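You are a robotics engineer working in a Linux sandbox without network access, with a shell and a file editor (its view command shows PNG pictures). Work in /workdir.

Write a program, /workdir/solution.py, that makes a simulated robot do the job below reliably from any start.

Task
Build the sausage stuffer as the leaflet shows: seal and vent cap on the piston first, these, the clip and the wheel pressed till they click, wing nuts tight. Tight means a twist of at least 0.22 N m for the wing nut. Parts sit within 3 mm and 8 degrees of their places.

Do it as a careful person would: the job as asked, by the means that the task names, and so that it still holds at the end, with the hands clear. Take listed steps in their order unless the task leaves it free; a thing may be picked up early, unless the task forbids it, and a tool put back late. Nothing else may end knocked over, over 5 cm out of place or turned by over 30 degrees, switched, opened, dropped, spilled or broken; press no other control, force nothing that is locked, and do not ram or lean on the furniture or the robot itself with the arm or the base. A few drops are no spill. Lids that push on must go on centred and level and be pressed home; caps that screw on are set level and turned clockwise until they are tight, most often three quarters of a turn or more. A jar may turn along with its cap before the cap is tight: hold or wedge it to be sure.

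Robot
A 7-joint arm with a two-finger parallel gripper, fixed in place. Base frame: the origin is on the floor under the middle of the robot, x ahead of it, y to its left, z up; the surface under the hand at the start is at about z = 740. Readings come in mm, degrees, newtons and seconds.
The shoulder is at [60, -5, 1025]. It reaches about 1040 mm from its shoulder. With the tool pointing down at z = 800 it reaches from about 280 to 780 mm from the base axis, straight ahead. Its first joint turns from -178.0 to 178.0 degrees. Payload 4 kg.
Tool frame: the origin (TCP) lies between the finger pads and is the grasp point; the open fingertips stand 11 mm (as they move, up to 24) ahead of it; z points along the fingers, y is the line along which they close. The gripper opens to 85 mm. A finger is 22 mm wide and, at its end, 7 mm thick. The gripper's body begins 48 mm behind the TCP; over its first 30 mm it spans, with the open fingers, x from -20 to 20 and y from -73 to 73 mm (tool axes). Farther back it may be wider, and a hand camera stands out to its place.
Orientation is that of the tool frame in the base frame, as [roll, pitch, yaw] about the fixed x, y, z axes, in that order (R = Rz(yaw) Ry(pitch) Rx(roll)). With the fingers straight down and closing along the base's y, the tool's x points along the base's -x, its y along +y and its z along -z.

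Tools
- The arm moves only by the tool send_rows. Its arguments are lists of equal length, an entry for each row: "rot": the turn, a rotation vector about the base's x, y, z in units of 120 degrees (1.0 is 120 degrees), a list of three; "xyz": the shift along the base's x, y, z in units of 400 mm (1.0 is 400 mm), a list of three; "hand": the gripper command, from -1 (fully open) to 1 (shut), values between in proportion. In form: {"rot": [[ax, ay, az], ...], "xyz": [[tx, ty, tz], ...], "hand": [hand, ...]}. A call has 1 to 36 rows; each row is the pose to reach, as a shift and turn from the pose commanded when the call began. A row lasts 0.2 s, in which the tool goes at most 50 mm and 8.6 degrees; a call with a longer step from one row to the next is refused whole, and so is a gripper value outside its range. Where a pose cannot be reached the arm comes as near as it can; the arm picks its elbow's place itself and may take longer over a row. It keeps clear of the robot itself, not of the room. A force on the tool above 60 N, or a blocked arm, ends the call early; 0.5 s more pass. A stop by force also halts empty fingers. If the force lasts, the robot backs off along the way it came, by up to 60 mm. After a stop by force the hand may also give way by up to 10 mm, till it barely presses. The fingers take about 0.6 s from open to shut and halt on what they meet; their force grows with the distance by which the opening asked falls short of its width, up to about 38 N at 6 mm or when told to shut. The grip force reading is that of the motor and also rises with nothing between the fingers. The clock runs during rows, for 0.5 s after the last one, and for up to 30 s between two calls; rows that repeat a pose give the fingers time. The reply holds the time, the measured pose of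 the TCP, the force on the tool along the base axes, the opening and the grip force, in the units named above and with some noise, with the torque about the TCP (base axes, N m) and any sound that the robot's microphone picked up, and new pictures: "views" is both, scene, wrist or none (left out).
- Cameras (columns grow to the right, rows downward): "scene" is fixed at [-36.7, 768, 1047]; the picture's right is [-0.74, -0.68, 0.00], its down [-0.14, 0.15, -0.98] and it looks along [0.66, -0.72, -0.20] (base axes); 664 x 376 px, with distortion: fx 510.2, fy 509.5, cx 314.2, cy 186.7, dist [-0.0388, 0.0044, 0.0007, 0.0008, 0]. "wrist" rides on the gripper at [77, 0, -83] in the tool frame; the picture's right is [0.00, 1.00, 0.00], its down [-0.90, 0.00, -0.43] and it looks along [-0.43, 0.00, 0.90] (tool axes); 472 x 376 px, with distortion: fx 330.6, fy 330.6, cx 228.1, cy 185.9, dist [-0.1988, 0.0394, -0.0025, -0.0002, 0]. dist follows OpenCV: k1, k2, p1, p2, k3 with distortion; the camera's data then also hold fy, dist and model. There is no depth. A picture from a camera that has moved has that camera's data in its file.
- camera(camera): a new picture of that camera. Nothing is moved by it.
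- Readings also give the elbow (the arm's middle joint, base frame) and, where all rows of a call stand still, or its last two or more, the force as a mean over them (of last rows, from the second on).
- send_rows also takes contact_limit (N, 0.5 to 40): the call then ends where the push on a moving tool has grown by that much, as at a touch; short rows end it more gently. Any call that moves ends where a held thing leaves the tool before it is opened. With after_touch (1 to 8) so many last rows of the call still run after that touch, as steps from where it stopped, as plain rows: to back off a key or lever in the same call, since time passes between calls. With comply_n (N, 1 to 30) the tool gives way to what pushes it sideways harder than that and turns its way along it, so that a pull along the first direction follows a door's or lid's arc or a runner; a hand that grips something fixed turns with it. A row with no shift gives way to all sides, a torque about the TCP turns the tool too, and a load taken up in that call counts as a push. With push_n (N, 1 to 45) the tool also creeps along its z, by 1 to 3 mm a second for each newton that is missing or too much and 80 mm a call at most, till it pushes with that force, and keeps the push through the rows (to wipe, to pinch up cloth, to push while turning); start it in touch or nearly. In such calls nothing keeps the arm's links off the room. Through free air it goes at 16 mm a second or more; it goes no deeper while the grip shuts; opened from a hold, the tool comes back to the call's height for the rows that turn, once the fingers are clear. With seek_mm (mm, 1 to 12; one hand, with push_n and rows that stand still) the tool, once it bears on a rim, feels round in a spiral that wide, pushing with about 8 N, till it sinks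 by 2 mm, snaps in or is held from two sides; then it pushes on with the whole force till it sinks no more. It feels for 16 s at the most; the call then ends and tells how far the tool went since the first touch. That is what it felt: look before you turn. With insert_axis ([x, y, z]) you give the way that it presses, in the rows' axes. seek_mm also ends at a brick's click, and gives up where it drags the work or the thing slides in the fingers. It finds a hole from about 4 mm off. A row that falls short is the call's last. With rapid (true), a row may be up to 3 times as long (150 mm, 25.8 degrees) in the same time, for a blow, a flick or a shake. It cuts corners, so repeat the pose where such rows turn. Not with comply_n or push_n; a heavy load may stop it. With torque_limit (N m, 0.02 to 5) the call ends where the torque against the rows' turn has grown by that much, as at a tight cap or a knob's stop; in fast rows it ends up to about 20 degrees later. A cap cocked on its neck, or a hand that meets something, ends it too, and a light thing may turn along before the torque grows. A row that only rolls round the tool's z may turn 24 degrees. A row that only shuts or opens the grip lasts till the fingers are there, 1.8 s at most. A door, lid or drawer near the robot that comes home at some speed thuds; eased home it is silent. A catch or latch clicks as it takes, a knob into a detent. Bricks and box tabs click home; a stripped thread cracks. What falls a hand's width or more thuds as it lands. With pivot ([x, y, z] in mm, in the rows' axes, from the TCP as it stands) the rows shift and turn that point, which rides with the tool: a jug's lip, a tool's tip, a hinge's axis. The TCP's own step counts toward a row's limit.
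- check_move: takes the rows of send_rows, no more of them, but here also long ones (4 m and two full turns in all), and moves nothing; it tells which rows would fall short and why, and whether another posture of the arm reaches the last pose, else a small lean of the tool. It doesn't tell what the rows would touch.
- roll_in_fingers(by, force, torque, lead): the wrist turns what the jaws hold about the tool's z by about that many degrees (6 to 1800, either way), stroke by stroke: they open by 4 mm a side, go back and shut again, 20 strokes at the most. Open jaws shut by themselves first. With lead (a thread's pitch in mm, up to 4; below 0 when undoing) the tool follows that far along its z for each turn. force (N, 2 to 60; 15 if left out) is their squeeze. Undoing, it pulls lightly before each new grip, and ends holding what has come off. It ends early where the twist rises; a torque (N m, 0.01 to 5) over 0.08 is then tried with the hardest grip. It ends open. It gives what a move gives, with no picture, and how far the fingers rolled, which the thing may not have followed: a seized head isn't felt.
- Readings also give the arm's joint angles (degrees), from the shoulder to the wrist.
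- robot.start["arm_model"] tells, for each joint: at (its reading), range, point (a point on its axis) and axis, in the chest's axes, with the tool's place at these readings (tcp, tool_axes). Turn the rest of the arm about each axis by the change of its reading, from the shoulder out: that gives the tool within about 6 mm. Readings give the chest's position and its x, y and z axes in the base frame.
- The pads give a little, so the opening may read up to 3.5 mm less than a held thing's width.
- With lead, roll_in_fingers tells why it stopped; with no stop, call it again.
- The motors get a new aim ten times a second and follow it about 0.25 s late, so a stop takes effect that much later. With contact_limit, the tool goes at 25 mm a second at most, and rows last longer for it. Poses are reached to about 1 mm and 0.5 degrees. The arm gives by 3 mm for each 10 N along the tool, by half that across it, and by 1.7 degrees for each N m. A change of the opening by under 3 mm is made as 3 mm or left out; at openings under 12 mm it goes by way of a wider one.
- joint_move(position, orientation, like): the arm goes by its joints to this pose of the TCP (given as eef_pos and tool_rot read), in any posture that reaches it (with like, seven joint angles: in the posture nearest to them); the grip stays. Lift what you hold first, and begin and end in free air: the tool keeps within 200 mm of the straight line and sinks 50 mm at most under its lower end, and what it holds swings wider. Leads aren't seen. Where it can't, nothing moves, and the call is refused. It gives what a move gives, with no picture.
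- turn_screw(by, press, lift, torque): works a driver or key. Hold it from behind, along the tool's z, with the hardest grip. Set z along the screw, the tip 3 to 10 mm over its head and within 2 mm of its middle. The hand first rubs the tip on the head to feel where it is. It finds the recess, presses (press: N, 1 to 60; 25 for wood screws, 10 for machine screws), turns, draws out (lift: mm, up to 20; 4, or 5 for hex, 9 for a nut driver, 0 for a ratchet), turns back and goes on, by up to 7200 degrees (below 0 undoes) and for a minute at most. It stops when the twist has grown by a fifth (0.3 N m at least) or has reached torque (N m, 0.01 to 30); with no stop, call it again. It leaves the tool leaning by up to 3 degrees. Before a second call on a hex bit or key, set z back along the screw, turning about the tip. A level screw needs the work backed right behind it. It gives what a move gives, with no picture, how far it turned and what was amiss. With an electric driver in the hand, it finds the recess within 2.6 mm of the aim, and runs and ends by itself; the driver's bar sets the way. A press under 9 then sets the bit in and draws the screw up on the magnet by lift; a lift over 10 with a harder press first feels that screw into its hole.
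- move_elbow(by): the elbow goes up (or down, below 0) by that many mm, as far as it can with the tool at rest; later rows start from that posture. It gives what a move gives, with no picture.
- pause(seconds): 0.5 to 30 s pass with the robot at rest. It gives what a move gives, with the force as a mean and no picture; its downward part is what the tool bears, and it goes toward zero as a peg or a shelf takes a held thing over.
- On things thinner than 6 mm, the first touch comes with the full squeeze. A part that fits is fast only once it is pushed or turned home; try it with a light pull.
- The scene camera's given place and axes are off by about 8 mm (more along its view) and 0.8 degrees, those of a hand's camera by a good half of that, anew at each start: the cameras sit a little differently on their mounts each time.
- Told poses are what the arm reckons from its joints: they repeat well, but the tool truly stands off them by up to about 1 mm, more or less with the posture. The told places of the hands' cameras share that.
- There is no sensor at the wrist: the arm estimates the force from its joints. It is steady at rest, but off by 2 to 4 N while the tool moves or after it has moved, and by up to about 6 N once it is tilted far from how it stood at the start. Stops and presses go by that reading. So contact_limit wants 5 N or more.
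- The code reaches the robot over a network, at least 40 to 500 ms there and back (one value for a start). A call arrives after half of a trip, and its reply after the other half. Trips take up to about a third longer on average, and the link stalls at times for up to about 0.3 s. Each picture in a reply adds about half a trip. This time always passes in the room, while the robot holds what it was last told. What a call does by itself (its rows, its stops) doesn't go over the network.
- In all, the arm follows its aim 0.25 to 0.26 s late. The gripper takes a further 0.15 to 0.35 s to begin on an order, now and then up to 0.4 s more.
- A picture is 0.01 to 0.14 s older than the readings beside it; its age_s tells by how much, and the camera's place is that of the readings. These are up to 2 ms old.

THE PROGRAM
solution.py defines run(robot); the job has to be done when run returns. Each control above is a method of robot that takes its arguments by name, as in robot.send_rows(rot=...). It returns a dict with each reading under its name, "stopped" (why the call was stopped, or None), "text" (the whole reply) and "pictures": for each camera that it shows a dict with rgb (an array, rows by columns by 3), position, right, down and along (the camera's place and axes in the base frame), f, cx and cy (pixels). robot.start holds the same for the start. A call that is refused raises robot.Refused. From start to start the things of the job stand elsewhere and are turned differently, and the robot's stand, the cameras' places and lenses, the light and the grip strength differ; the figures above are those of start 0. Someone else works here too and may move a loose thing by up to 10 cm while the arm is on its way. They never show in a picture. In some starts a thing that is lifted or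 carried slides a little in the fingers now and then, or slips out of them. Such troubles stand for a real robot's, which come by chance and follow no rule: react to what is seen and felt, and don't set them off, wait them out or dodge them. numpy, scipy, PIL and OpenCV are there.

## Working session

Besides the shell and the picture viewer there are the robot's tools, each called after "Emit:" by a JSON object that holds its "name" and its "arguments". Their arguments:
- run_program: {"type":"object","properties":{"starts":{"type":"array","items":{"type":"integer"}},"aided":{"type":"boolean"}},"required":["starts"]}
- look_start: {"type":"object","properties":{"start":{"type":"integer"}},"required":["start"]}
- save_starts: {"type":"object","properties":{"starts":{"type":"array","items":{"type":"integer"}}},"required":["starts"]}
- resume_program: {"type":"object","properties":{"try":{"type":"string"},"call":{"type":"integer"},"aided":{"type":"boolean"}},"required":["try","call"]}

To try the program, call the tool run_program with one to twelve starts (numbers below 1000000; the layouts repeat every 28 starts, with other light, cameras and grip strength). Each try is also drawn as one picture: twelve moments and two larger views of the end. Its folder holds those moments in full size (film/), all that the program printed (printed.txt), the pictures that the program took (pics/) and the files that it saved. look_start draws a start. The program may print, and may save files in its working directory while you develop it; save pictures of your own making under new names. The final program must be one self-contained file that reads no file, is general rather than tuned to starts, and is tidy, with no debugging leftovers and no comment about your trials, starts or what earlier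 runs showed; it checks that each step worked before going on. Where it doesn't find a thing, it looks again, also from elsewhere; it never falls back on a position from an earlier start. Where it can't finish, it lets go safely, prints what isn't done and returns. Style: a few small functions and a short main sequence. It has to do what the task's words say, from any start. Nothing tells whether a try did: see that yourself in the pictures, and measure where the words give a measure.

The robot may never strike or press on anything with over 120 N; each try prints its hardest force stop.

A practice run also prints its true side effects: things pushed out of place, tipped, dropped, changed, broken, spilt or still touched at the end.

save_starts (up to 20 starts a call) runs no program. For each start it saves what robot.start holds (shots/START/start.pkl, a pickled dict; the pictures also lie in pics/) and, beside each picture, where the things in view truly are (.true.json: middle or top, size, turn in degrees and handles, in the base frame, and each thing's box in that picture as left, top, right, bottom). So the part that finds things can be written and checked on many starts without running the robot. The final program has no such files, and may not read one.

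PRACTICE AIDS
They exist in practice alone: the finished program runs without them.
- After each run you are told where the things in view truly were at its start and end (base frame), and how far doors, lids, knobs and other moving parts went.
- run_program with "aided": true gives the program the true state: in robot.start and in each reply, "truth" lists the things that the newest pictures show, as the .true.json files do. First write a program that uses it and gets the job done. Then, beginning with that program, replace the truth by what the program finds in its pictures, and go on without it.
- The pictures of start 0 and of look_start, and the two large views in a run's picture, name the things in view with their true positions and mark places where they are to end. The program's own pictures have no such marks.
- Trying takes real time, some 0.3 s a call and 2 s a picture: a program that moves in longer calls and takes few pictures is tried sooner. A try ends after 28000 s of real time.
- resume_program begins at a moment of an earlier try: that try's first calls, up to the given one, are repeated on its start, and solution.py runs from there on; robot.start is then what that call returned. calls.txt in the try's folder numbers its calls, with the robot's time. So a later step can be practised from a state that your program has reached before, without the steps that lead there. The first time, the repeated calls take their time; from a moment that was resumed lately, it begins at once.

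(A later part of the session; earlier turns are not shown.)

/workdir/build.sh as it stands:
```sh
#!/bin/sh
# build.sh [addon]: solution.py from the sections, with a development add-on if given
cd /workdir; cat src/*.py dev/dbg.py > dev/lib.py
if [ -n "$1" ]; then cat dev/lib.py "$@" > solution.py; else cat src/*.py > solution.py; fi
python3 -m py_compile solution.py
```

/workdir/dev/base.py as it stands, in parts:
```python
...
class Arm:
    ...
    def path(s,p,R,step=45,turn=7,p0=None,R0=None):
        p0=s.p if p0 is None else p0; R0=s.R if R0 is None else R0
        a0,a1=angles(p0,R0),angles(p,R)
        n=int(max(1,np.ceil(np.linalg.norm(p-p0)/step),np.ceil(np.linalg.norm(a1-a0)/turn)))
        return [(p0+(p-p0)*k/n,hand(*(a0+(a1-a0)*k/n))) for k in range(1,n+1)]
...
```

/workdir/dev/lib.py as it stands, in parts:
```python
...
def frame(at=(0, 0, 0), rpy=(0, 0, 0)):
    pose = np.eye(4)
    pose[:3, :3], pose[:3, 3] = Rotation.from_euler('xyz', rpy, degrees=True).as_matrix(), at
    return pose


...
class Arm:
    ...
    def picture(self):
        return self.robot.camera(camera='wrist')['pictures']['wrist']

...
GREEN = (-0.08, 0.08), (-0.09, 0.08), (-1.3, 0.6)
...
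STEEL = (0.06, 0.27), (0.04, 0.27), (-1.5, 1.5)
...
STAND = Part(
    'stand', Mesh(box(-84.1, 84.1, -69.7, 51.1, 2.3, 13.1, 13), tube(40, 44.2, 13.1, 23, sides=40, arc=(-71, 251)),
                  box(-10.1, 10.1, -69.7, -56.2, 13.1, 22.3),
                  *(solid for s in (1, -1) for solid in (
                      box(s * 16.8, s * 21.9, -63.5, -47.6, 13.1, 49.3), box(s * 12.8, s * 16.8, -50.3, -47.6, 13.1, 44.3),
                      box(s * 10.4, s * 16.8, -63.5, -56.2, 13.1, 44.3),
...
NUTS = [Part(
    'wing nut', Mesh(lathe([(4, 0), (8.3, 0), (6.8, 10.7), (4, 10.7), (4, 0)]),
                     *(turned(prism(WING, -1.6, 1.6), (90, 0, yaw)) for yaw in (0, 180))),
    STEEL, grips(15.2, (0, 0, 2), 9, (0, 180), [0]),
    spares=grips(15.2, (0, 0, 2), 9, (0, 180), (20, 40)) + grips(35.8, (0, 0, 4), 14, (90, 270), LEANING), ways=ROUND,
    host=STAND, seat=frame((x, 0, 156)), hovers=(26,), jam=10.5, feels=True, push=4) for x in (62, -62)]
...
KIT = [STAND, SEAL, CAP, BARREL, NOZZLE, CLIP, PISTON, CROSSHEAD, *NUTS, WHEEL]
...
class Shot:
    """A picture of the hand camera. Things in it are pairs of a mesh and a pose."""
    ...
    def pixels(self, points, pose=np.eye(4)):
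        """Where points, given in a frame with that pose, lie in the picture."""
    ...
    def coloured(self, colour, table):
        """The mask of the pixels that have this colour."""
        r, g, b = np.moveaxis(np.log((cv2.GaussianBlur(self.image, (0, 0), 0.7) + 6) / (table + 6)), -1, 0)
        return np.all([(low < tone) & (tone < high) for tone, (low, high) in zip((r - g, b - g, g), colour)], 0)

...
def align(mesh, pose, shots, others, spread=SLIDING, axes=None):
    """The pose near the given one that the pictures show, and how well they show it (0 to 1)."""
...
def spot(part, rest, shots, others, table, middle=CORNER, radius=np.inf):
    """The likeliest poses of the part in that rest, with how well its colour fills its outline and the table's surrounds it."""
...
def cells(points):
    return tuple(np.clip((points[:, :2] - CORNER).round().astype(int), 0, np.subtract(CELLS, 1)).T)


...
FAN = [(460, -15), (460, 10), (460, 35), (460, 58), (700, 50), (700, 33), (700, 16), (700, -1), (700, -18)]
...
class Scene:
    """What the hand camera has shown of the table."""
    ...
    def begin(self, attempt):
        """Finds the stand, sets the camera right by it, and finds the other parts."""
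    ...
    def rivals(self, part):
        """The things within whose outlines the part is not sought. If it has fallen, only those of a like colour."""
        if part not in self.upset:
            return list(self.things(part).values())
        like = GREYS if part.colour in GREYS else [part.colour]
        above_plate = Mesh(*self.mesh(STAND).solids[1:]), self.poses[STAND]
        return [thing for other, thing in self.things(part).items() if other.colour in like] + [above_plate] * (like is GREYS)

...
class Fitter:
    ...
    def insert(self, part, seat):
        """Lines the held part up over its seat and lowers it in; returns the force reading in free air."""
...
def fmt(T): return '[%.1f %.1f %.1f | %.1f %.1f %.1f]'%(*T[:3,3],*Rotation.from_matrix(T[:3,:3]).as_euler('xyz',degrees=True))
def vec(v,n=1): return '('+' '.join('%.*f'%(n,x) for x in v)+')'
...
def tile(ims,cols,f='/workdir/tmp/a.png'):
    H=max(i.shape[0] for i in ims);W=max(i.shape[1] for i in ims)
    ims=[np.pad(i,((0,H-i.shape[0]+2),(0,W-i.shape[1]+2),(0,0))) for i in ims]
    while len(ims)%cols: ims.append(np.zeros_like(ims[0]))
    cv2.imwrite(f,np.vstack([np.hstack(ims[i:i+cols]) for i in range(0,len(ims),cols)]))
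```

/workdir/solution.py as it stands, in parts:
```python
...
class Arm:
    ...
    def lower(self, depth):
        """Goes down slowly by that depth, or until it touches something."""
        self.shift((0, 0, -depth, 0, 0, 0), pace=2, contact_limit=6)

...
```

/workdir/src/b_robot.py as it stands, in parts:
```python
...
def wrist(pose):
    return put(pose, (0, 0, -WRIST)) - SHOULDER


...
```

```bash
cd /workdir; tail -n +480 runs/057_start126/calls.txt | awk '{printf "%s:%s ",$1,substr($4,1,4)}'; echo; ls runs/057_start126/pics/*.png | tail -34 | xargs -n1 basename | tr '\n' ' '; cat > dev/sheet.py <<'E'
# sheet.py RUN from to [cols]: the program's pictures between two numbers on one sheet
import sys,glob,cv2,numpy as np,os
run,a,b=sys.argv[1],int(sys.argv[2]),int(sys.argv[3]); cols=int(sys.argv[4]) if len(sys.argv)>4 else 4
fs=sorted((int(os.path.basename(f).split('_')[0]),f) for f in glob.glob('/workdir/runs/%s/pics/*wrist.png'%run))
ims=[]
for n,f in fs:
    if a<=n<=b:
        im=cv2.imread(f); s=1500/cols/im.shape[1]
        if s<1: im=cv2.resize(im,None,fx=s,fy=s,interpolation=cv2.INTER_AREA)
        cv2.putText(im,str(n),(4,18),0,.6,(0,255,255),2); ims.append(im)
while len(ims)%cols: ims.append(0*ims[0])
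cv2.imwrite('/tmp/sheet.jpg',np.vstack([np.hstack(ims[i:i+cols]) for i in range(0,len(ims),cols)]),[cv2.IMWRITE_JPEG_QUALITY,88])
E
python3 dev/sheet.py 057_start126 520 630 5
```

```text
480:join 481:send 482:came 483:send 484:send 485:send 486:send 487:send 488:send 489:send 490:send 491:send 492:join 493:send 494:send 495:came 496:send 497:send 498:send 499:send 500:send 501:send 502:send 503:send 504:send 505:send 506:send 507:send 508:send 509:came 510:send 511:send 512:join 513:join 514:send 515:came 516:send 517:send 518:join 519:send 520:came 521:send 522:send 523:send 524:send 525:send 526:send 527:send 528:send 529:join 530:send 531:send 532:send 533:send 534:send 535:send 536:send 537:join 538:send 539:came 540:send 541:join 542:send 543:came 544:join 545:send 546:came 547:join 548:send 549:came 550:join 551:send 552:came 553:join 554:send 555:came 556:join 557:send 558:came 559:join 560:send 561:came 562:join 563:send 564:came 565:join 566:send 567:came 568:join 569:send 570:came 571:join 572:join 573:send 574:came 575:send 576:join 577:send 578:came 579:join 580:join 581:send 582:came 583:send 584:join 585:join 586:join 587:send 588:came 589:send 590:join 591:join 592:send 593:came 594:send 595:join 596:join 597:send 598:came 599:join 600:join 601:send 602:came 603:send 604:join 605:join 606:send 607:came 608:send 609:join 610:join 611:send 612:came 613:join 614:send 615:came 616:join 617:send 618:came 619:join 620:send 621:came 622:join 623:send 624:came 625:join 626:send 627:came 
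480_wrist.png 494_wrist.png 518_wrist.png 524_wrist.png 530_wrist.png 544_wrist.png 558_wrist.png 564_wrist.png 570_wrist.png 589_wrist.png 593_wrist.png 597_wrist.png 600_wrist.png 603_wrist.png 606_wrist.png 609_wrist.png 612_wrist.png 615_wrist.png 618_wrist.png 621_wrist.png 625_wrist.png 630_wrist.png 634_wrist.png 640_wrist.png 645_wrist.png 650_wrist.png 655_wrist.png 660_wrist.png 665_wrist.png 668_wrist.png 671_wrist.png 674_wrist.png 677_wrist.png 680_wrist.png 
```

View /tmp/sheet.jpg

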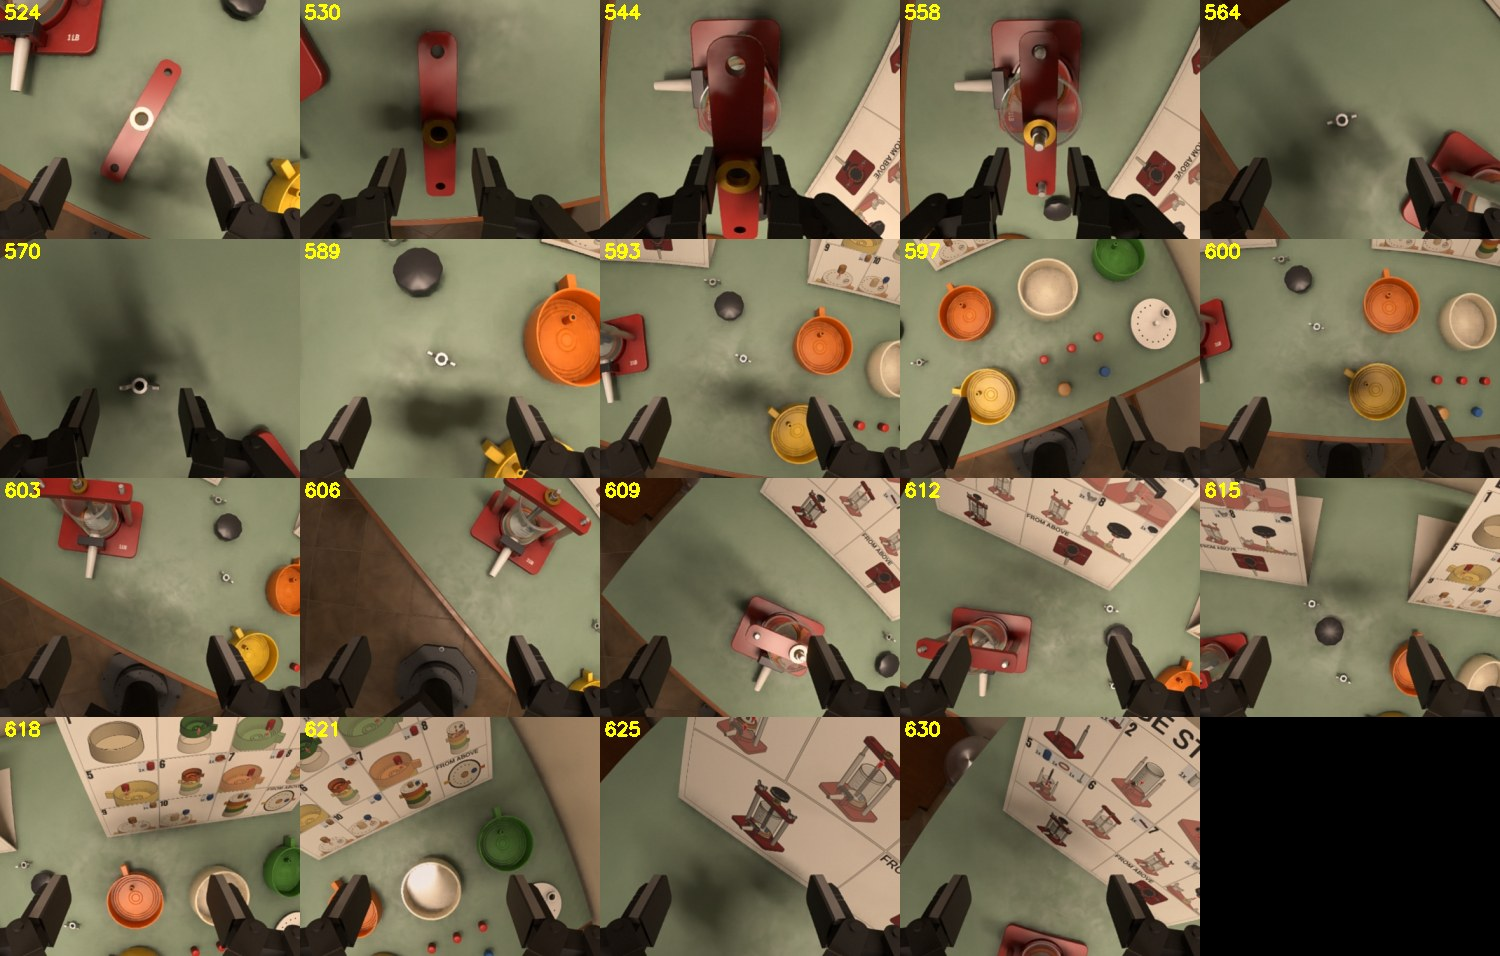

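```bash
cd /workdir; cat dev/dbg.py; cat dev/b5.py; ls dev
```

```text
# ======== development helpers
import pickle, time, json, sys
TRUE_NAME={'stand':'stuffer stand','piston':'stuffer piston','seal':'piston seal','vent cap':'vent cap','barrel':'stuffer barrel','nozzle':'stuffing nozzle','clip':'nozzle clip','crosshead':'stuffer crosshead','wing nut':'wing nut','wheel':'hand wheel'}
def true_poses(T):
    out={}
    for p in KIT:
        c=[t for t in T if t['name']==TRUE_NAME[p.name]]
        if p in NUTS: c=sorted(c,key=lambda t:t['centre'][1])[NUTS.index(p):]
        if not c: continue
        t=c[0]; off={'stand':9,'barrel':5.5,'nozzle':33.7}.get(p.name,0)
        out[p]=frame((*t['centre'][:2],TABLE),(0,0,t['yaw']))@frame((0,off,0))@p.rest
    return out
def true_clutter(T):
    H=np.full(CELLS,TABLE,np.float32)
    for t in T:
        if t['name']=='stuffer stand':
            x,y=(np.array(t['centre'][:2])-CORNER).astype(int); H[x+150:x+300,y-215:y+215]=1005
        elif t['name'] not in TRUE_NAME.values() and t['name']!='leaflet':
            x,y=(np.array(t['centre'][:2])-CORNER).astype(int); r=int(max(t['size'][:2])/2); H[x-r:x+r,max(0,y-r):max(0,y+r)]=t['foot_top_z'][1]
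    return H
def fmt(T): return '[%.1f %.1f %.1f | %.1f %.1f %.1f]'%(*T[:3,3],*Rotation.from_matrix(T[:3,:3]).as_euler('xyz',degrees=True))
def vec(v,n=1): return '('+' '.join('%.*f'%(n,x) for x in v)+')'
def overlay(shot,things,others=(),scale=2):
    im=(255*(shot.picture['rgb'][:,:,::-1]/255.)**.75).astype(np.uint8); im=cv2.resize(im,None,fx=scale,fy=scale,interpolation=cv2.INTER_CUBIC)
    things=list(things)
    for k,(m,T) in enumerate(things):
        for u in shot.edges(m,T,list(others))[1]: cv2.circle(im,tuple(np.round((u+.5)*scale-.5).astype(int)),0,(255,255,0),2 if scale>2 else 1)
    return im
def tile(ims,cols,f='/workdir/tmp/a.png'):
    H=max(i.shape[0] for i in ims);W=max(i.shape[1] for i in ims)
    ims=[np.pad(i,((0,H-i.shape[0]+2),(0,W-i.shape[1]+2),(0,0))) for i in ims]
    while len(ims)%cols: ims.append(np.zeros_like(ims[0]))
    cv2.imwrite(f,np.vstack([np.hstack(ims[i:i+cols]) for i in range(0,len(ims),cols)]))
# b5.py [patch] [odd|all] [names]: the four-view search
from bench4 import *
import warnings; warnings.filterwarnings('ignore')
from multiprocessing import Pool
exec(open(sys.argv[1]).read()) if len(sys.argv)>1 and sys.argv[1]!='-' else 0
C=[(f.split('/')[-2],*c) for f in sorted(glob.glob('/workdir/runs/05*/cases.pkl')) for c in pickle.load(open(f,'rb')) if c[2]]
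C+=[c[:4] for j,c in enumerate(pickle.load(open('/workdir/tmp/sets4.pkl','rb'))) if c[3]['centre'][2]>700 and (odd(KIT[c[2]],c[3])>5 or j%4==0)]
def isodd(c):
    p,t=KIT[c[2]],c[3]
    return odd(p,t)>5 and not(p is NOZZLE and t['centre'][2]==751 or p is CAP and t['centre'][2]==748 or p is SEAL and t['centre'][2]==745)
if len(sys.argv)>2 and sys.argv[2]!='all': C=[c for c in C if isodd(c)==(sys.argv[2]=='odd')]
if len(sys.argv)>3: C=[c for c in C if KIT[c[2]].name in sys.argv[3].split(',')]
def setup(c):
    run,i,k,t=c; M=metas(run); sc=scene(run,M[i]); part=KIT[k]; sc.upset.add(part); sc.poses.pop(part,None); return sc,part,[shot_of(run,m) for m in M[i:i+4]]
def verdict(part,pose,t):
    e,d=judge(part,pose,t)
    if part is NOZZLE and t['tilt']==90 and d>70: d=abs(d-82)
    if part is BARREL: e=max(0,e-9)
    return e,d
def one(c):
    sc,part,S=setup(c); t=c[3]; t0=time.process_time(); mid=np.array(t['centre'])+(30,-20,0); np.random.seed(0)
    a=sc.locate(part,S[:1],mid,130); ra=verdict(part,sc.poses[part],t) if a else None
    b=sc.locate(part,S[:1],mid,130,S[1:]); rb=verdict(part,sc.poses[part],t) if b else None
    return ra,rb,time.process_time()-t0,sc.poses.get(part)
if __name__=='__main__':
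    cv2.setNumThreads(1); R=Pool(2).map(one,C,1); n=[0,0,0,0]; ims=[]
    for c,(ra,rb,dt,pose) in zip(C,R):
        ok=rb is not None and rb[0]<4 and rb[1]<10; n[0]+=ok; n[1]+=rb is None; n[2]+=rb is not None and not ok; n[3]+=ra is None or ra[0]>40
        flat=pose is not None and abs(put(pose,KIT[c[2]].mesh.corners)[:,2].min()-TABLE-put(min(rests(KIT[c[2]]).values(),key=lambda r:norm(r[2,:3]-pose[2,:3])),KIT[c[2]].mesh.corners)[:,2].min())<.01
        if ok and not flat and not isodd(c): print("notflat",c[:2],KIT[c[2]].name,vec(rb,1))
        if not ok or ra is None or ra[0]>40:
            print(c[0][1:].replace('_start','/'),c[1],KIT[c[2]].name,c[3]['centre'][2],c[3]['tilt'],ra and vec(ra,0),rb and vec(rb,0))
            if not ok:
                sc,part,S=setup(c)
                for s in S[0],S[1]: ims.append(crop(s,np.array(c[3]['centre']),95,1,overlay(s,[(sc.mesh(part),pose)] if pose is not None else [],scale=1)))
    print('right/none/wrong/first-missed',n,'cpu %.1f max %.1f'%(np.mean([r[2] for r in R]),max(r[2] for r in R)))
    if ims: tile(ims[:48],8)
b1.py
b2.py
b3.py
b4.py
b5.py
b6.py
b7.py
base.py
bench.py
bench4.py
blob.py
cam.py
col.py
dbg.py
dims.py
dims2.py
dims3.py
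drift.py
drop.py
drop2.py
drop3.py
dry.py
e1.py
e2.py
e3.py
e4.py
e_.py
ed.py
feas.py
lay.py
lib.py
log.py
m.py
meta.py
mont.py
o.py
o1.py
o2.py
o3.py
o4.py
p1.py
p2.py
p_cem.py
ring.py
s1.py
s2.py
sheet.py
show.sh
sight.py
t1.py
t10.py
t11.py
t12.py
t13.py
t14.py
t15.py
t16.py
t17.py
t18.py
t19.py
t2.py
t20.py
t21.py
t22.py
t23.py
t24.py
t25.py
t3.py
t4.py
t5.py
t6.py
t7.py
t8.py
t9.py
t_.py
tip.py
trav.py
truths.py
v.py
verdict.py
vis.py
x1.py
x2.py
x3.py
x4.py
```

View /workdir/runs/057_start127/film.png

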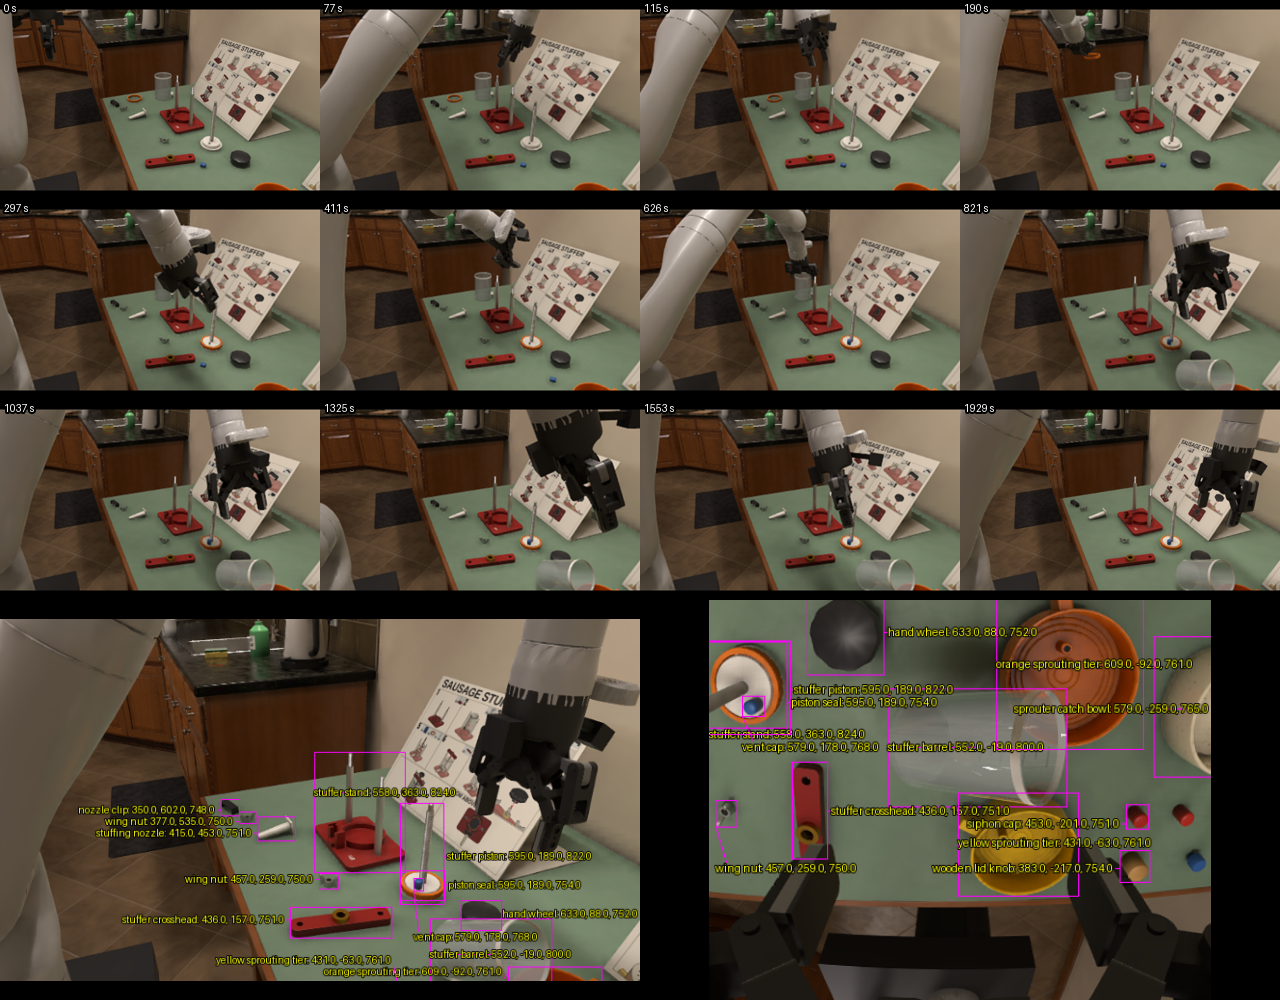

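View /workdir/runs/057_start128/film.png

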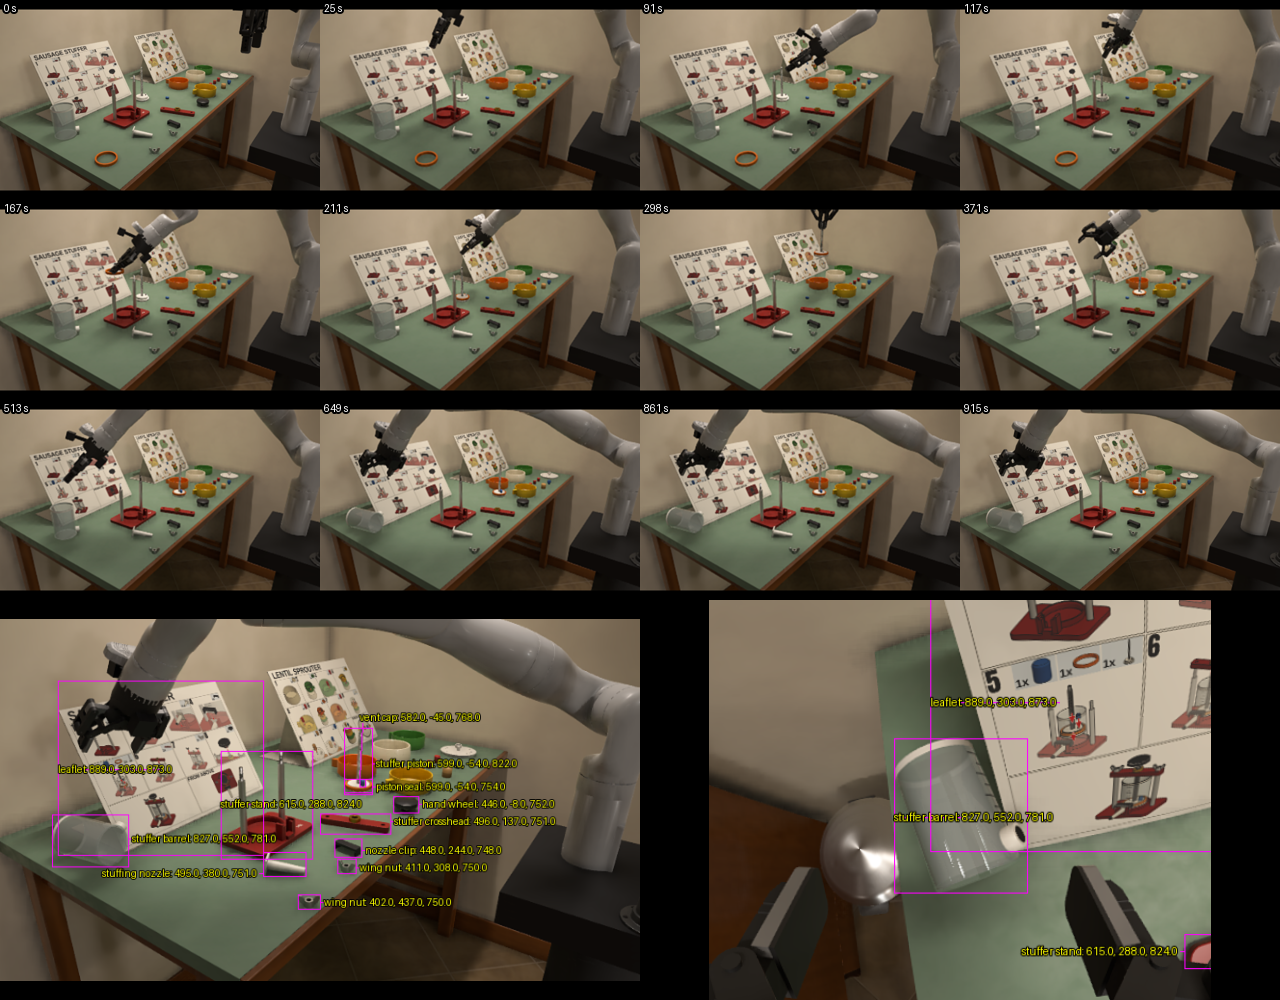

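View /workdir/runs/057_start129/film.png

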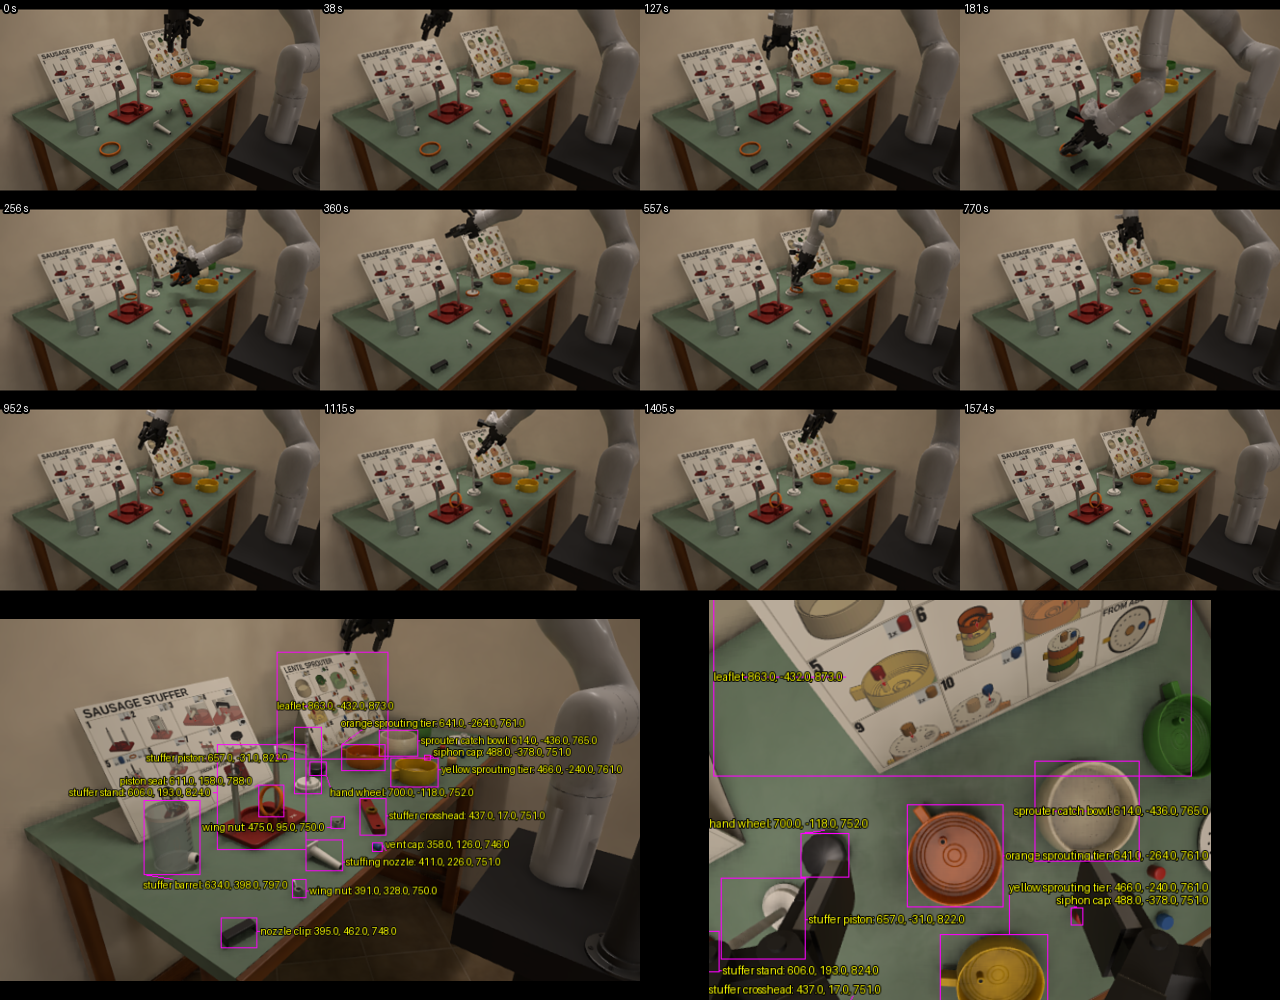

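```bash
cd /workdir; cat > dev/slips.py <<'E'
import glob,re,os,numpy as np
for f in sorted(glob.glob('/workdir/runs/0*/log.txt')):
    src=open(os.path.dirname(f)+'/solution.py').read()
    if 'drop' in src.split('# ======== logging')[-1].lower() : continue
    L=open(f).read().split('\n'); took=None
    for i,l in enumerate(L):
        if re.search(r' take ',l): name=l.split('take ')[1].split(' grip')[0]
        if 'TOOK' in l: took=l; ti=i
        if 'TROUBLE it slipped' in l and took:
            p0=np.array(re.search(r'\[([^|]*)\|',took).group(1).split(),float)
            m=[x for x in L[max(ti,i-3):i] if re.match(r' *\d+ +\d+ +\. ',x)]
            p=np.array(re.search(r'\[([^|]*)\|',m[-1]).group(1).split(),float) if m else None
            act=[x.split()[2] for x in L[ti+1:i] if x.split()[2] in('insert','set_down','SIGHT','lower')]
            print(f.split('/')[-2],name[:9],'dt',int(l.split()[1])-int(took.split()[1]),'from',p0.round(),'at',None if p is None else p.round(),act[-1:] )
E
python3 dev/slips.py
```

```text
047_start25 seal dt 2 from [517. 181. 768.] at [516. 182. 966.] ['set_down']
047_start25 seal dt 2 from [515. 182. 768.] at [514. 183. 967.] ['set_down']
047_start25 seal dt 2 from [512. 180. 768.] at [512. 180. 967.] ['set_down']
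047_start25 seal dt 2 from [511. 180. 768.] at [510. 181. 968.] ['set_down']
047_start25 seal dt 2 from [509. 180. 768.] at [509. 180. 967.] ['set_down']
047_start25 seal dt 2 from [506. 181. 770.] at [506. 180. 971.] ['set_down']
049_start25 seal dt 2 from [514. 181. 769.] at [514. 182. 970.] ['set_down']
049_start25 seal dt 2 from [513. 181. 769.] at [513. 180. 970.] ['set_down']
056_start110 barrel dt 2 from [596. 494. 845.] at [ 595.  494. 1032.] ['set_down']
056_start111 piston dt 4 from [431. 277. 890.] at [ 506.  188. 1096.] ['set_down']
056_start111 piston dt 17 from [408. 301. 778.] at [568.  20. 828.] ['set_down']
056_start111 piston dt 7 from [584.  16. 890.] at [ 602.  213. 1087.] ['insert']
056_start114 nozzle dt 2 from [432. 298. 770.] at [432. 298. 949.] ['insert']
056_start115 barrel dt 2 from [580. 440. 844.] at [ 580.  440. 1039.] ['insert']
056_start115 crosshead dt 2 from [504.  90. 766.] at [504.  91. 886.] ['insert']
```

```bash
cd /workdir; ls runs | cut -d_ -f1 | uniq -c | awk '{printf "%s:%s ",$2,$1}'; echo; grep -l -i "slipped\|left the tool" runs/*/log.txt runs/*/printed.txt 2>/dev/null | cut -d/ -f2 | sort -u | tr '\n' ' '; echo; for r in $(grep -l -i "slipped" runs/*/printed.txt | cut -d/ -f2); do echo "$r $(grep -i slipped runs/$r/printed.txt | sed 's/Trying to fit the //; s/: it slipped.*//' | tr '\n' ',' | cut -c1-80) | $(tail -1 runs/$r/printed.txt | cut -c1-50)"; done
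```

```text
002:1 004:1 005:1 006:1 007:1 008:1 009:1 010:1 011:1 012:1 013:1 014:2 015:1 016:1 017:1 018:3 019:10 020:10 021:1 022:1 023:3 024:1 025:6 026:1 027:12 028:8 029:12 030:1 031:1 032:1 033:12 034:1 035:1 036:1 037:1 038:1 039:12 040:2 041:1 042:4 043:1 044:3 045:12 046:2 047:2 048:2 049:2 050:1 051:8 052:2 053:2 054:2 055:6 056:12 057:12 
012_start2 013_start2 014_start2 014_start30 022_start4 023_start0 023_start1 023_start11 025_start0 025_start1 025_start11 025_start13 025_start2 027_start10 027_start12 027_start13 027_start14 027_start15 027_start16 027_start2 027_start3 027_start5 027_start6 027_start7 029_start14 029_start16 029_start17 029_start21 029_start22 029_start5 029_start6 033_start17 033_start18 033_start19 033_start20 033_start21 033_start22 033_start24 033_start25 033_start26 033_start5 033_start9 039_start1 039_start18 039_start2 039_start21 039_start22 039_start25 039_start3 039_start6 039_start7 040_start0 041_start0 042_start0 042_start3 043_start7 045_start1 045_start13 045_start2 045_start22 045_start25 045_start26 045_start4 047_start25 047_start3 049_start25 052_start25 053_start25 053_start3 054_start25 054_start3 055_start12 055_start16 056_start110 056_start111 056_start112 056_start113 056_start114 056_start115 056_start117 056_start118 057_start125 057_start127 057_start128 057_start129 057_start130 
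025_start2 vent cap, | Not done: fit the vent cap, bring the stand within
027_start12 vent cap, | Not done: fit the vent cap, bring the stand within
027_start5 seal, | Not done: fit the seal, fit the vent cap, bring th
029_start16 barrel, | AttributeError: 'NoneType' object has no attribute
029_start5 vent cap, | AttributeError: 'NoneType' object has no attribute
033_start18 crosshead,wheel, | Not done: fit the wheel.
033_start20 nozzle, | The sausage stuffer is built.
033_start21 piston,wing nut, | The sausage stuffer is built.
033_start22 crosshead,crosshead,wing nut, | Not done: fit the wing nut, fit the wheel.
033_start25 seal, | Not done: fit the seal, fit the vent cap, bring th
033_start5 crosshead, | The sausage stuffer is built.
039_start18 wing nut, | The sausage stuffer is built.
039_start2 vent cap, | Not done: fit the vent cap, bring the stand within
039_start21 nozzle, | The sausage stuffer is built.
039_start22 barrel, | Not done: fit the barrel, fit the nozzle, fit the 
039_start25 nozzle, | Not done: fit the nozzle, fit the clip, fit the pi
041_start0 LOST wing nut 177 tilt 98 (473 110 747) -> tilt 98 (674 -176 747) 119 calls ['th | LOST wing nut 177 tilt 98 (473 110 747) -> tilt 98
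042_start0 ok wing nut 233 tilt 122 (346 171 746) -> tilt 0 (420 415 750) 92 calls ['the fi | wing nut no grip
045_start2 find 48; seal 138['it slipped out of the fingers']; vent cap 365; stand 0; barre | find 48; seal 138['it slipped out of the fingers']
045_start22 FAILED barrel 588 ['it slipped out of the fingers', 'it slipped out of the finge | find 50; seal 128; stand 0
047_start25 Trying to seal,Trying to seal,Trying to seal,Trying to seal,Trying to seal,Tryin | cut
049_start25 Trying to seal,Trying to seal, | cut
055_start12 wing nut not taken it slipped out of the fingers,vent cap 617 on wheel tilt 90 ( | seal 743 on crosshead tilt 0 (511 97 759) -> (0, 7
055_start16 crosshead 322 on stand tilt 90 (569 202 754) -> (180, 751.0) 78 calls ['LOST', ' | wing nut 639 on clip tilt 98 (513 185 747) -> (0, 
056_start110 barrel, | The sausage stuffer is built.
056_start111 vent cap,vent cap,piston, | The sausage stuffer is built.
056_start114 nozzle, | The sausage stuffer is built.
056_start115 barrel,crosshead, | The sausage stuffer is built.
057_start125 nozzle, | The sausage stuffer is built.
057_start127 barrel, | Not done: fit the barrel, fit the nozzle, fit the 
057_start128 barrel, | Not done: fit the barrel, fit the nozzle, fit the 
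057_start129 seal,seal, | Not done: fit the seal, fit the vent cap, bring th
057_start130 seal,seal,wing nut,wing nut,wing nut, | The sausage stuffer is built.
```

```bash
cd /workdir; cat > dev/slips.py <<'E'
import glob,re,os,sys,numpy as np
for f in sorted(glob.glob('/workdir/runs/0*/log.txt')):
    run=f.split('/')[-2]
    if not any(run.startswith(a) for a in sys.argv[1:]): continue
    L=open(f).read().split('\n'); took=None
    for i,l in enumerate(L):
        if re.search(r' take ',l): name=l.split('take ')[1].split(' grip')[0]
        if 'TOOK' in l: took=l; ti=i; tn=name
        if 'TROUBLE it slipped' in l and took:
            g=re.search(r'\[([^|]*)\|',took)
            p0=np.array(g.group(1).split(),float).round() if g else None
            m=[x for x in L[max(ti,i-3):i] if re.match(r' *\d+ +\d+ +\. ',x)]
            p=np.array(re.search(r'\[([^|]*)\|',m[-1]).group(1).split(),float) if m else None
            act=[x.split()[2] for x in L[ti+1:i] if x.split()[2] in('insert','set_down','SIGHT','lower')]
            print(run,tn[:9],'dt',int(l.split()[1])-int(took.split()[1]),'from',p0,'at',None if p is None else p.round(),act[-1:] )
E
python3 dev/slips.py 025 027 029 033 039 045 056; for s in 125 127 128 129 130; do grep -c . runs/057_start$s/calls.txt; done; grep -v "joint_move$\|send_rows$\|camera$" runs/057_start127/calls.txt | head
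```

```text
045_start2 seal dt 1 from [443. 443. 767.] at [443. 443. 906.] []
045_start2 nozzle dt 1 from [432. 299. 768.] at [432. 299. 900.] []
045_start22 barrel dt 3 from [697. -45. 786.] at [697. -46. 968.] ['set_down']
045_start22 barrel dt 2 from [664. 465. 784.] at [664. 465. 963.] ['set_down']
056_start110 barrel dt 2 from [596. 494. 845.] at [ 595.  494. 1032.] ['set_down']
056_start111 piston dt 4 from [431. 277. 890.] at [ 506.  188. 1096.] ['set_down']
056_start111 piston dt 17 from [408. 301. 778.] at [568.  20. 828.] ['set_down']
056_start111 piston dt 7 from [584.  16. 890.] at [ 602.  213. 1087.] ['insert']
056_start114 nozzle dt 2 from [432. 298. 770.] at [432. 298. 949.] ['insert']
056_start115 barrel dt 2 from [580. 440. 844.] at [ 580.  440. 1039.] ['insert']
056_start115 crosshead dt 2 from [504.  90. 766.] at [504.  91. 886.] ['insert']
1010
719
449
778
1257
```

```bash
cd /workdir; ./build.sh; cat > dev/off.py <<'E'
# offline replay of the pictures of a run without a log
from lib import *
import glob,os,json,warnings; warnings.filterwarnings('ignore')
M0=np.eye(4); M0[:3]=np.transpose([(0,1,0),(-.903,0,-.43),(-.43,0,.903),(77,0,-83)])
def numbers(run): return sorted(int(os.path.basename(f).split('_')[0]) for f in glob.glob('/workdir/runs/%s/pics/*wrist.png'%run))[1:]
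def load(run,n,mount=np.eye(4),gap=85):
    f='/workdir/runs/%s/pics/%03d_wrist'%(run,n); p=json.load(open(f+'.json')); p['rgb']=cv2.imread(f+'.png')[:,:,::-1].copy()
    s=Shot(p,np.eye(4),gap); s=Shot(p,s.camera@inv(M0),gap); s.camera=s.camera@mount; s.n=n; return s
class Replay(Scene):
    def __init__(self,run): Scene.__init__(self,None); self.run,self.queue=run,numbers(run)
    def goto(self,n): self.queue=[k for k in numbers(self.run) if k>=n]
    def shoot(self): return load(self.run,self.queue.pop(0),self.mount)
    def look(self,*a): return self.shoot()
    def sweep(self,o): return [self.shoot() for _ in FAN]
def begun(run):
    sc=Replay(run); f='/workdir/tmp/begun_%s.pkl'%run
    if not os.path.exists(f):
        sc.begin(0); pickle.dump((sc.mount,sc.table,sc.clutter,{KIT.index(p):T for p,T in sc.poses.items()}),open(f,'wb'))
    sc.mount,sc.table,sc.clutter,P=pickle.load(open(f,'rb')); sc.poses={KIT[k]:T for k,T in P.items()}
    return sc
E
cat > dev/o5.py <<'E'
from off import *
sc=begun('057_start126'); print(sc.table)
for p,T in sc.poses.items(): print(p.name,fmt(T))
nut=min(NUTS,key=lambda n:norm(sc.poses[n][:2,3]-(484,563)))
for p in KIT[1:8]: sc.poses.pop(p)
sc.fitted=tuple(KIT[1:8]); sc.poses[STAND]=frame((554,377,740),(0,0,-70))@frame((0,9,0))
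ims=[]
for n in 564,589,593,600,603,615:
    s=load(sc.run,n,sc.mount); mid=np.array([583,92,750.]) if n>564 else np.array([484,563,750.])
    out=[]
    for pose,fill in spot(nut,nut.rest,[s],sc.rivals(nut),sc.table,mid,60):
        q,m=align(nut.mesh,pose,[s],[]); out.append('%s f%.2f m%.2f c%d'%(vec(q[:2,3],0),fill,m,sc.clutter[cells(pose[None,:2,3])][0]))
    print(n,out[:3])
    u=s.pixels(mid).astype(int); c=lambda im:cv2.resize(im[u[1]-30:u[1]+30,u[0]-30:u[0]+30],None,fx=4,fy=4,interpolation=cv2.INTER_NEAREST)
    r,g,b=np.moveaxis(np.log((cv2.GaussianBlur(s.image,(0,0),.7)+6)/(sc.table+6)),-1,0)
    ims+=[c(s.picture['rgb'][:,:,::-1]),c(np.dstack([s.coloured(STEEL,sc.table),s.coloured(GREEN,sc.table),(r-g)>.06]).astype(np.uint8)*255)]
    if n==589:
        for dx in range(-12,13,2): print(s.picture['rgb'][u[1],u[0]+dx],vec([(r-g)[u[1],u[0]+dx],(b-g)[u[1],u[0]+dx],g[u[1],u[0]+dx]],2))
tile(ims,6)
E
cd dev; export OMP_NUM_THREADS=1 OPENBLAS_NUM_THREADS=1; python3 o5.py
```

```text
[141.12851 141.66336 109.1068 ]
stand [619.1 424.3 740.0 | 0.0 0.0 -71.2]
barrel [591.5 658.6 740.0 | 0.0 0.0 161.0]
piston [618.3 215.2 740.0 | 0.0 0.0 -6.2]
crosshead [477.7 192.5 740.0 | 0.0 0.0 175.4]
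seal [427.7 684.9 740.0 | 0.0 0.0 0.0]
wheel [678.5 136.6 740.0 | 0.0 0.0 67.0]
nozzle [454.6 393.2 755.7 | 8.0 -0.0 -108.8]
clip [387.5 586.3 740.0 | 0.0 0.0 138.0]
vent cap [555.9 291.5 746.3 | 10.1 -90.0 0.0]
wing nut [483.6 561.5 740.0 | 0.0 0.0 -21.9]
wing nut [726.5 181.4 740.0 | 0.0 0.0 96.7]
564 ['(485 561) f0.63 m0.59 c740', '(485 561) f0.63 m0.45 c740', '(485 561) f0.63 m0.46 c740']
589 ['(583 91) f0.24 m0.47 c740', '(592 101) f0.16 m0.29 c740', '(524 133) f0.12 m0.09 c740']
[130 127 100] (0.02 0.02 -0.10)
[125 121  96] (0.04 0.04 -0.15)
[180 172 153] (0.05 0.13 0.13)
[255 247 235] (0.05 0.19 0.46)
[230 217 204] (0.06 0.19 0.35)
[103  94  77] (0.08 0.11 -0.16)
[105  99  81] (0.06 0.05 -0.35)
[108 103  82] (0.05 0.04 -0.31)
[108 103  81] (0.06 0.04 -0.31)
[100  94  74] (0.06 0.08 -0.23)
[225 214 202] (0.05 0.18 0.31)
[255 251 241] (0.03 0.20 0.52)
[218 207 190] (0.05 0.16 0.29)
593 ['(583 91) f0.28 m0.68 c740', '(585 104) f0.15 m0.36 c740', '(516 34) f0.12 m0.06 c740']
600 ['(583 91) f0.22 m0.64 c740', '(590 115) f0.13 m0.18 c740', '(580 69) f0.12 m0.18 c740']
603 ['(583 91) f0.32 m0.66 c740', '(592 114) f0.13 m0.23 c740', '(519 28) f0.12 m0.08 c740']
615 ['(583 91) f0.33 m0.65 c740', '(514 26) f0.12 m0.12 c740', '(519 60) f0.12 m0.03 c740']
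```

View /workdir/tmp/a.png

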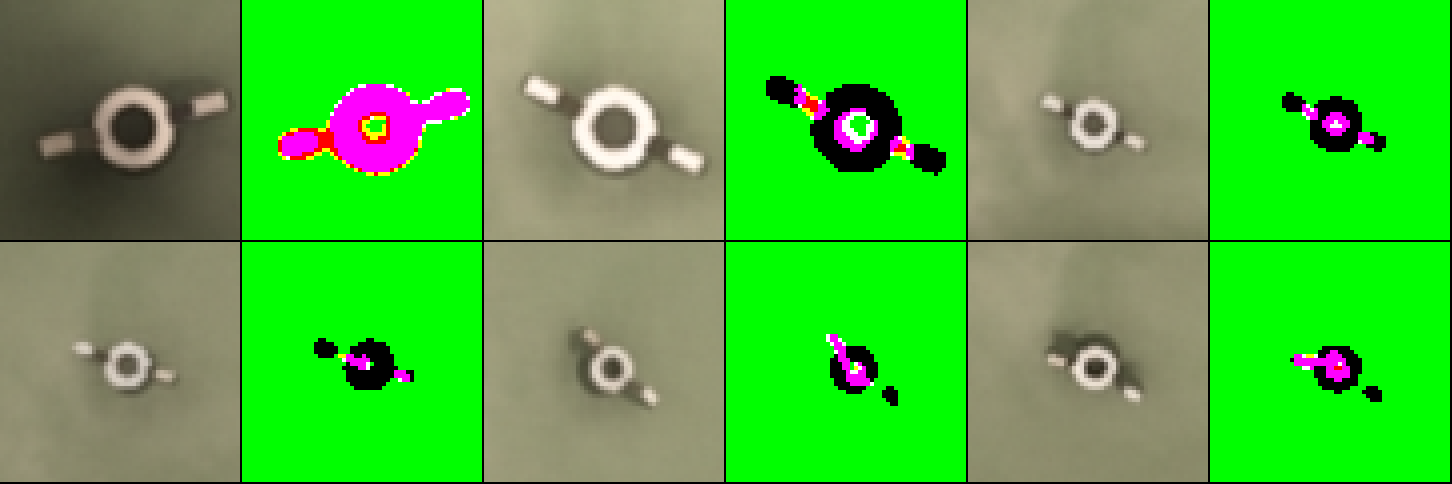

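```bash
cd /workdir; python3 - <<'E'
import sys; sys.path.insert(0,'dev')
import glob,os
for r in '057_start127','057_start129':
    print(sorted(int(os.path.basename(f).split('_')[0]) for f in glob.glob('runs/%s/pics/*wrist.png'%r))[14:90])
E
python3 dev/sheet.py 057_start129 70 560 6
```

```text
[65, 70, 76, 84, 92, 99, 121, 123, 133, 139, 164, 170, 178, 185, 190, 198, 207, 227, 233, 240, 248, 253, 261, 266, 284, 286, 302, 309, 328, 346, 349, 354, 360, 365, 384, 390, 397, 403, 415, 418, 423, 426, 429, 432, 435, 438, 441, 445, 448, 451, 455, 459, 462, 466, 470, 474, 480, 484, 489, 492, 495, 499, 502, 505, 508, 511, 514, 518, 522, 525, 528, 533, 536, 539, 542, 545]
[65, 70, 76, 85, 91, 98, 111, 117, 125, 131, 137, 145, 150, 155, 159, 164, 172, 187, 190, 197, 206, 229, 234, 242, 246, 269, 275, 281, 287, 292, 318, 322, 326, 334, 339, 344, 352, 357, 362, 369, 374, 383, 403, 408, 413, 419, 427, 437, 439, 447, 452, 474, 479, 486, 490, 508, 513, 519, 525, 533, 567, 572, 580, 581, 586, 591, 595, 600, 607, 613, 617, 620, 623, 626, 629, 632]
```

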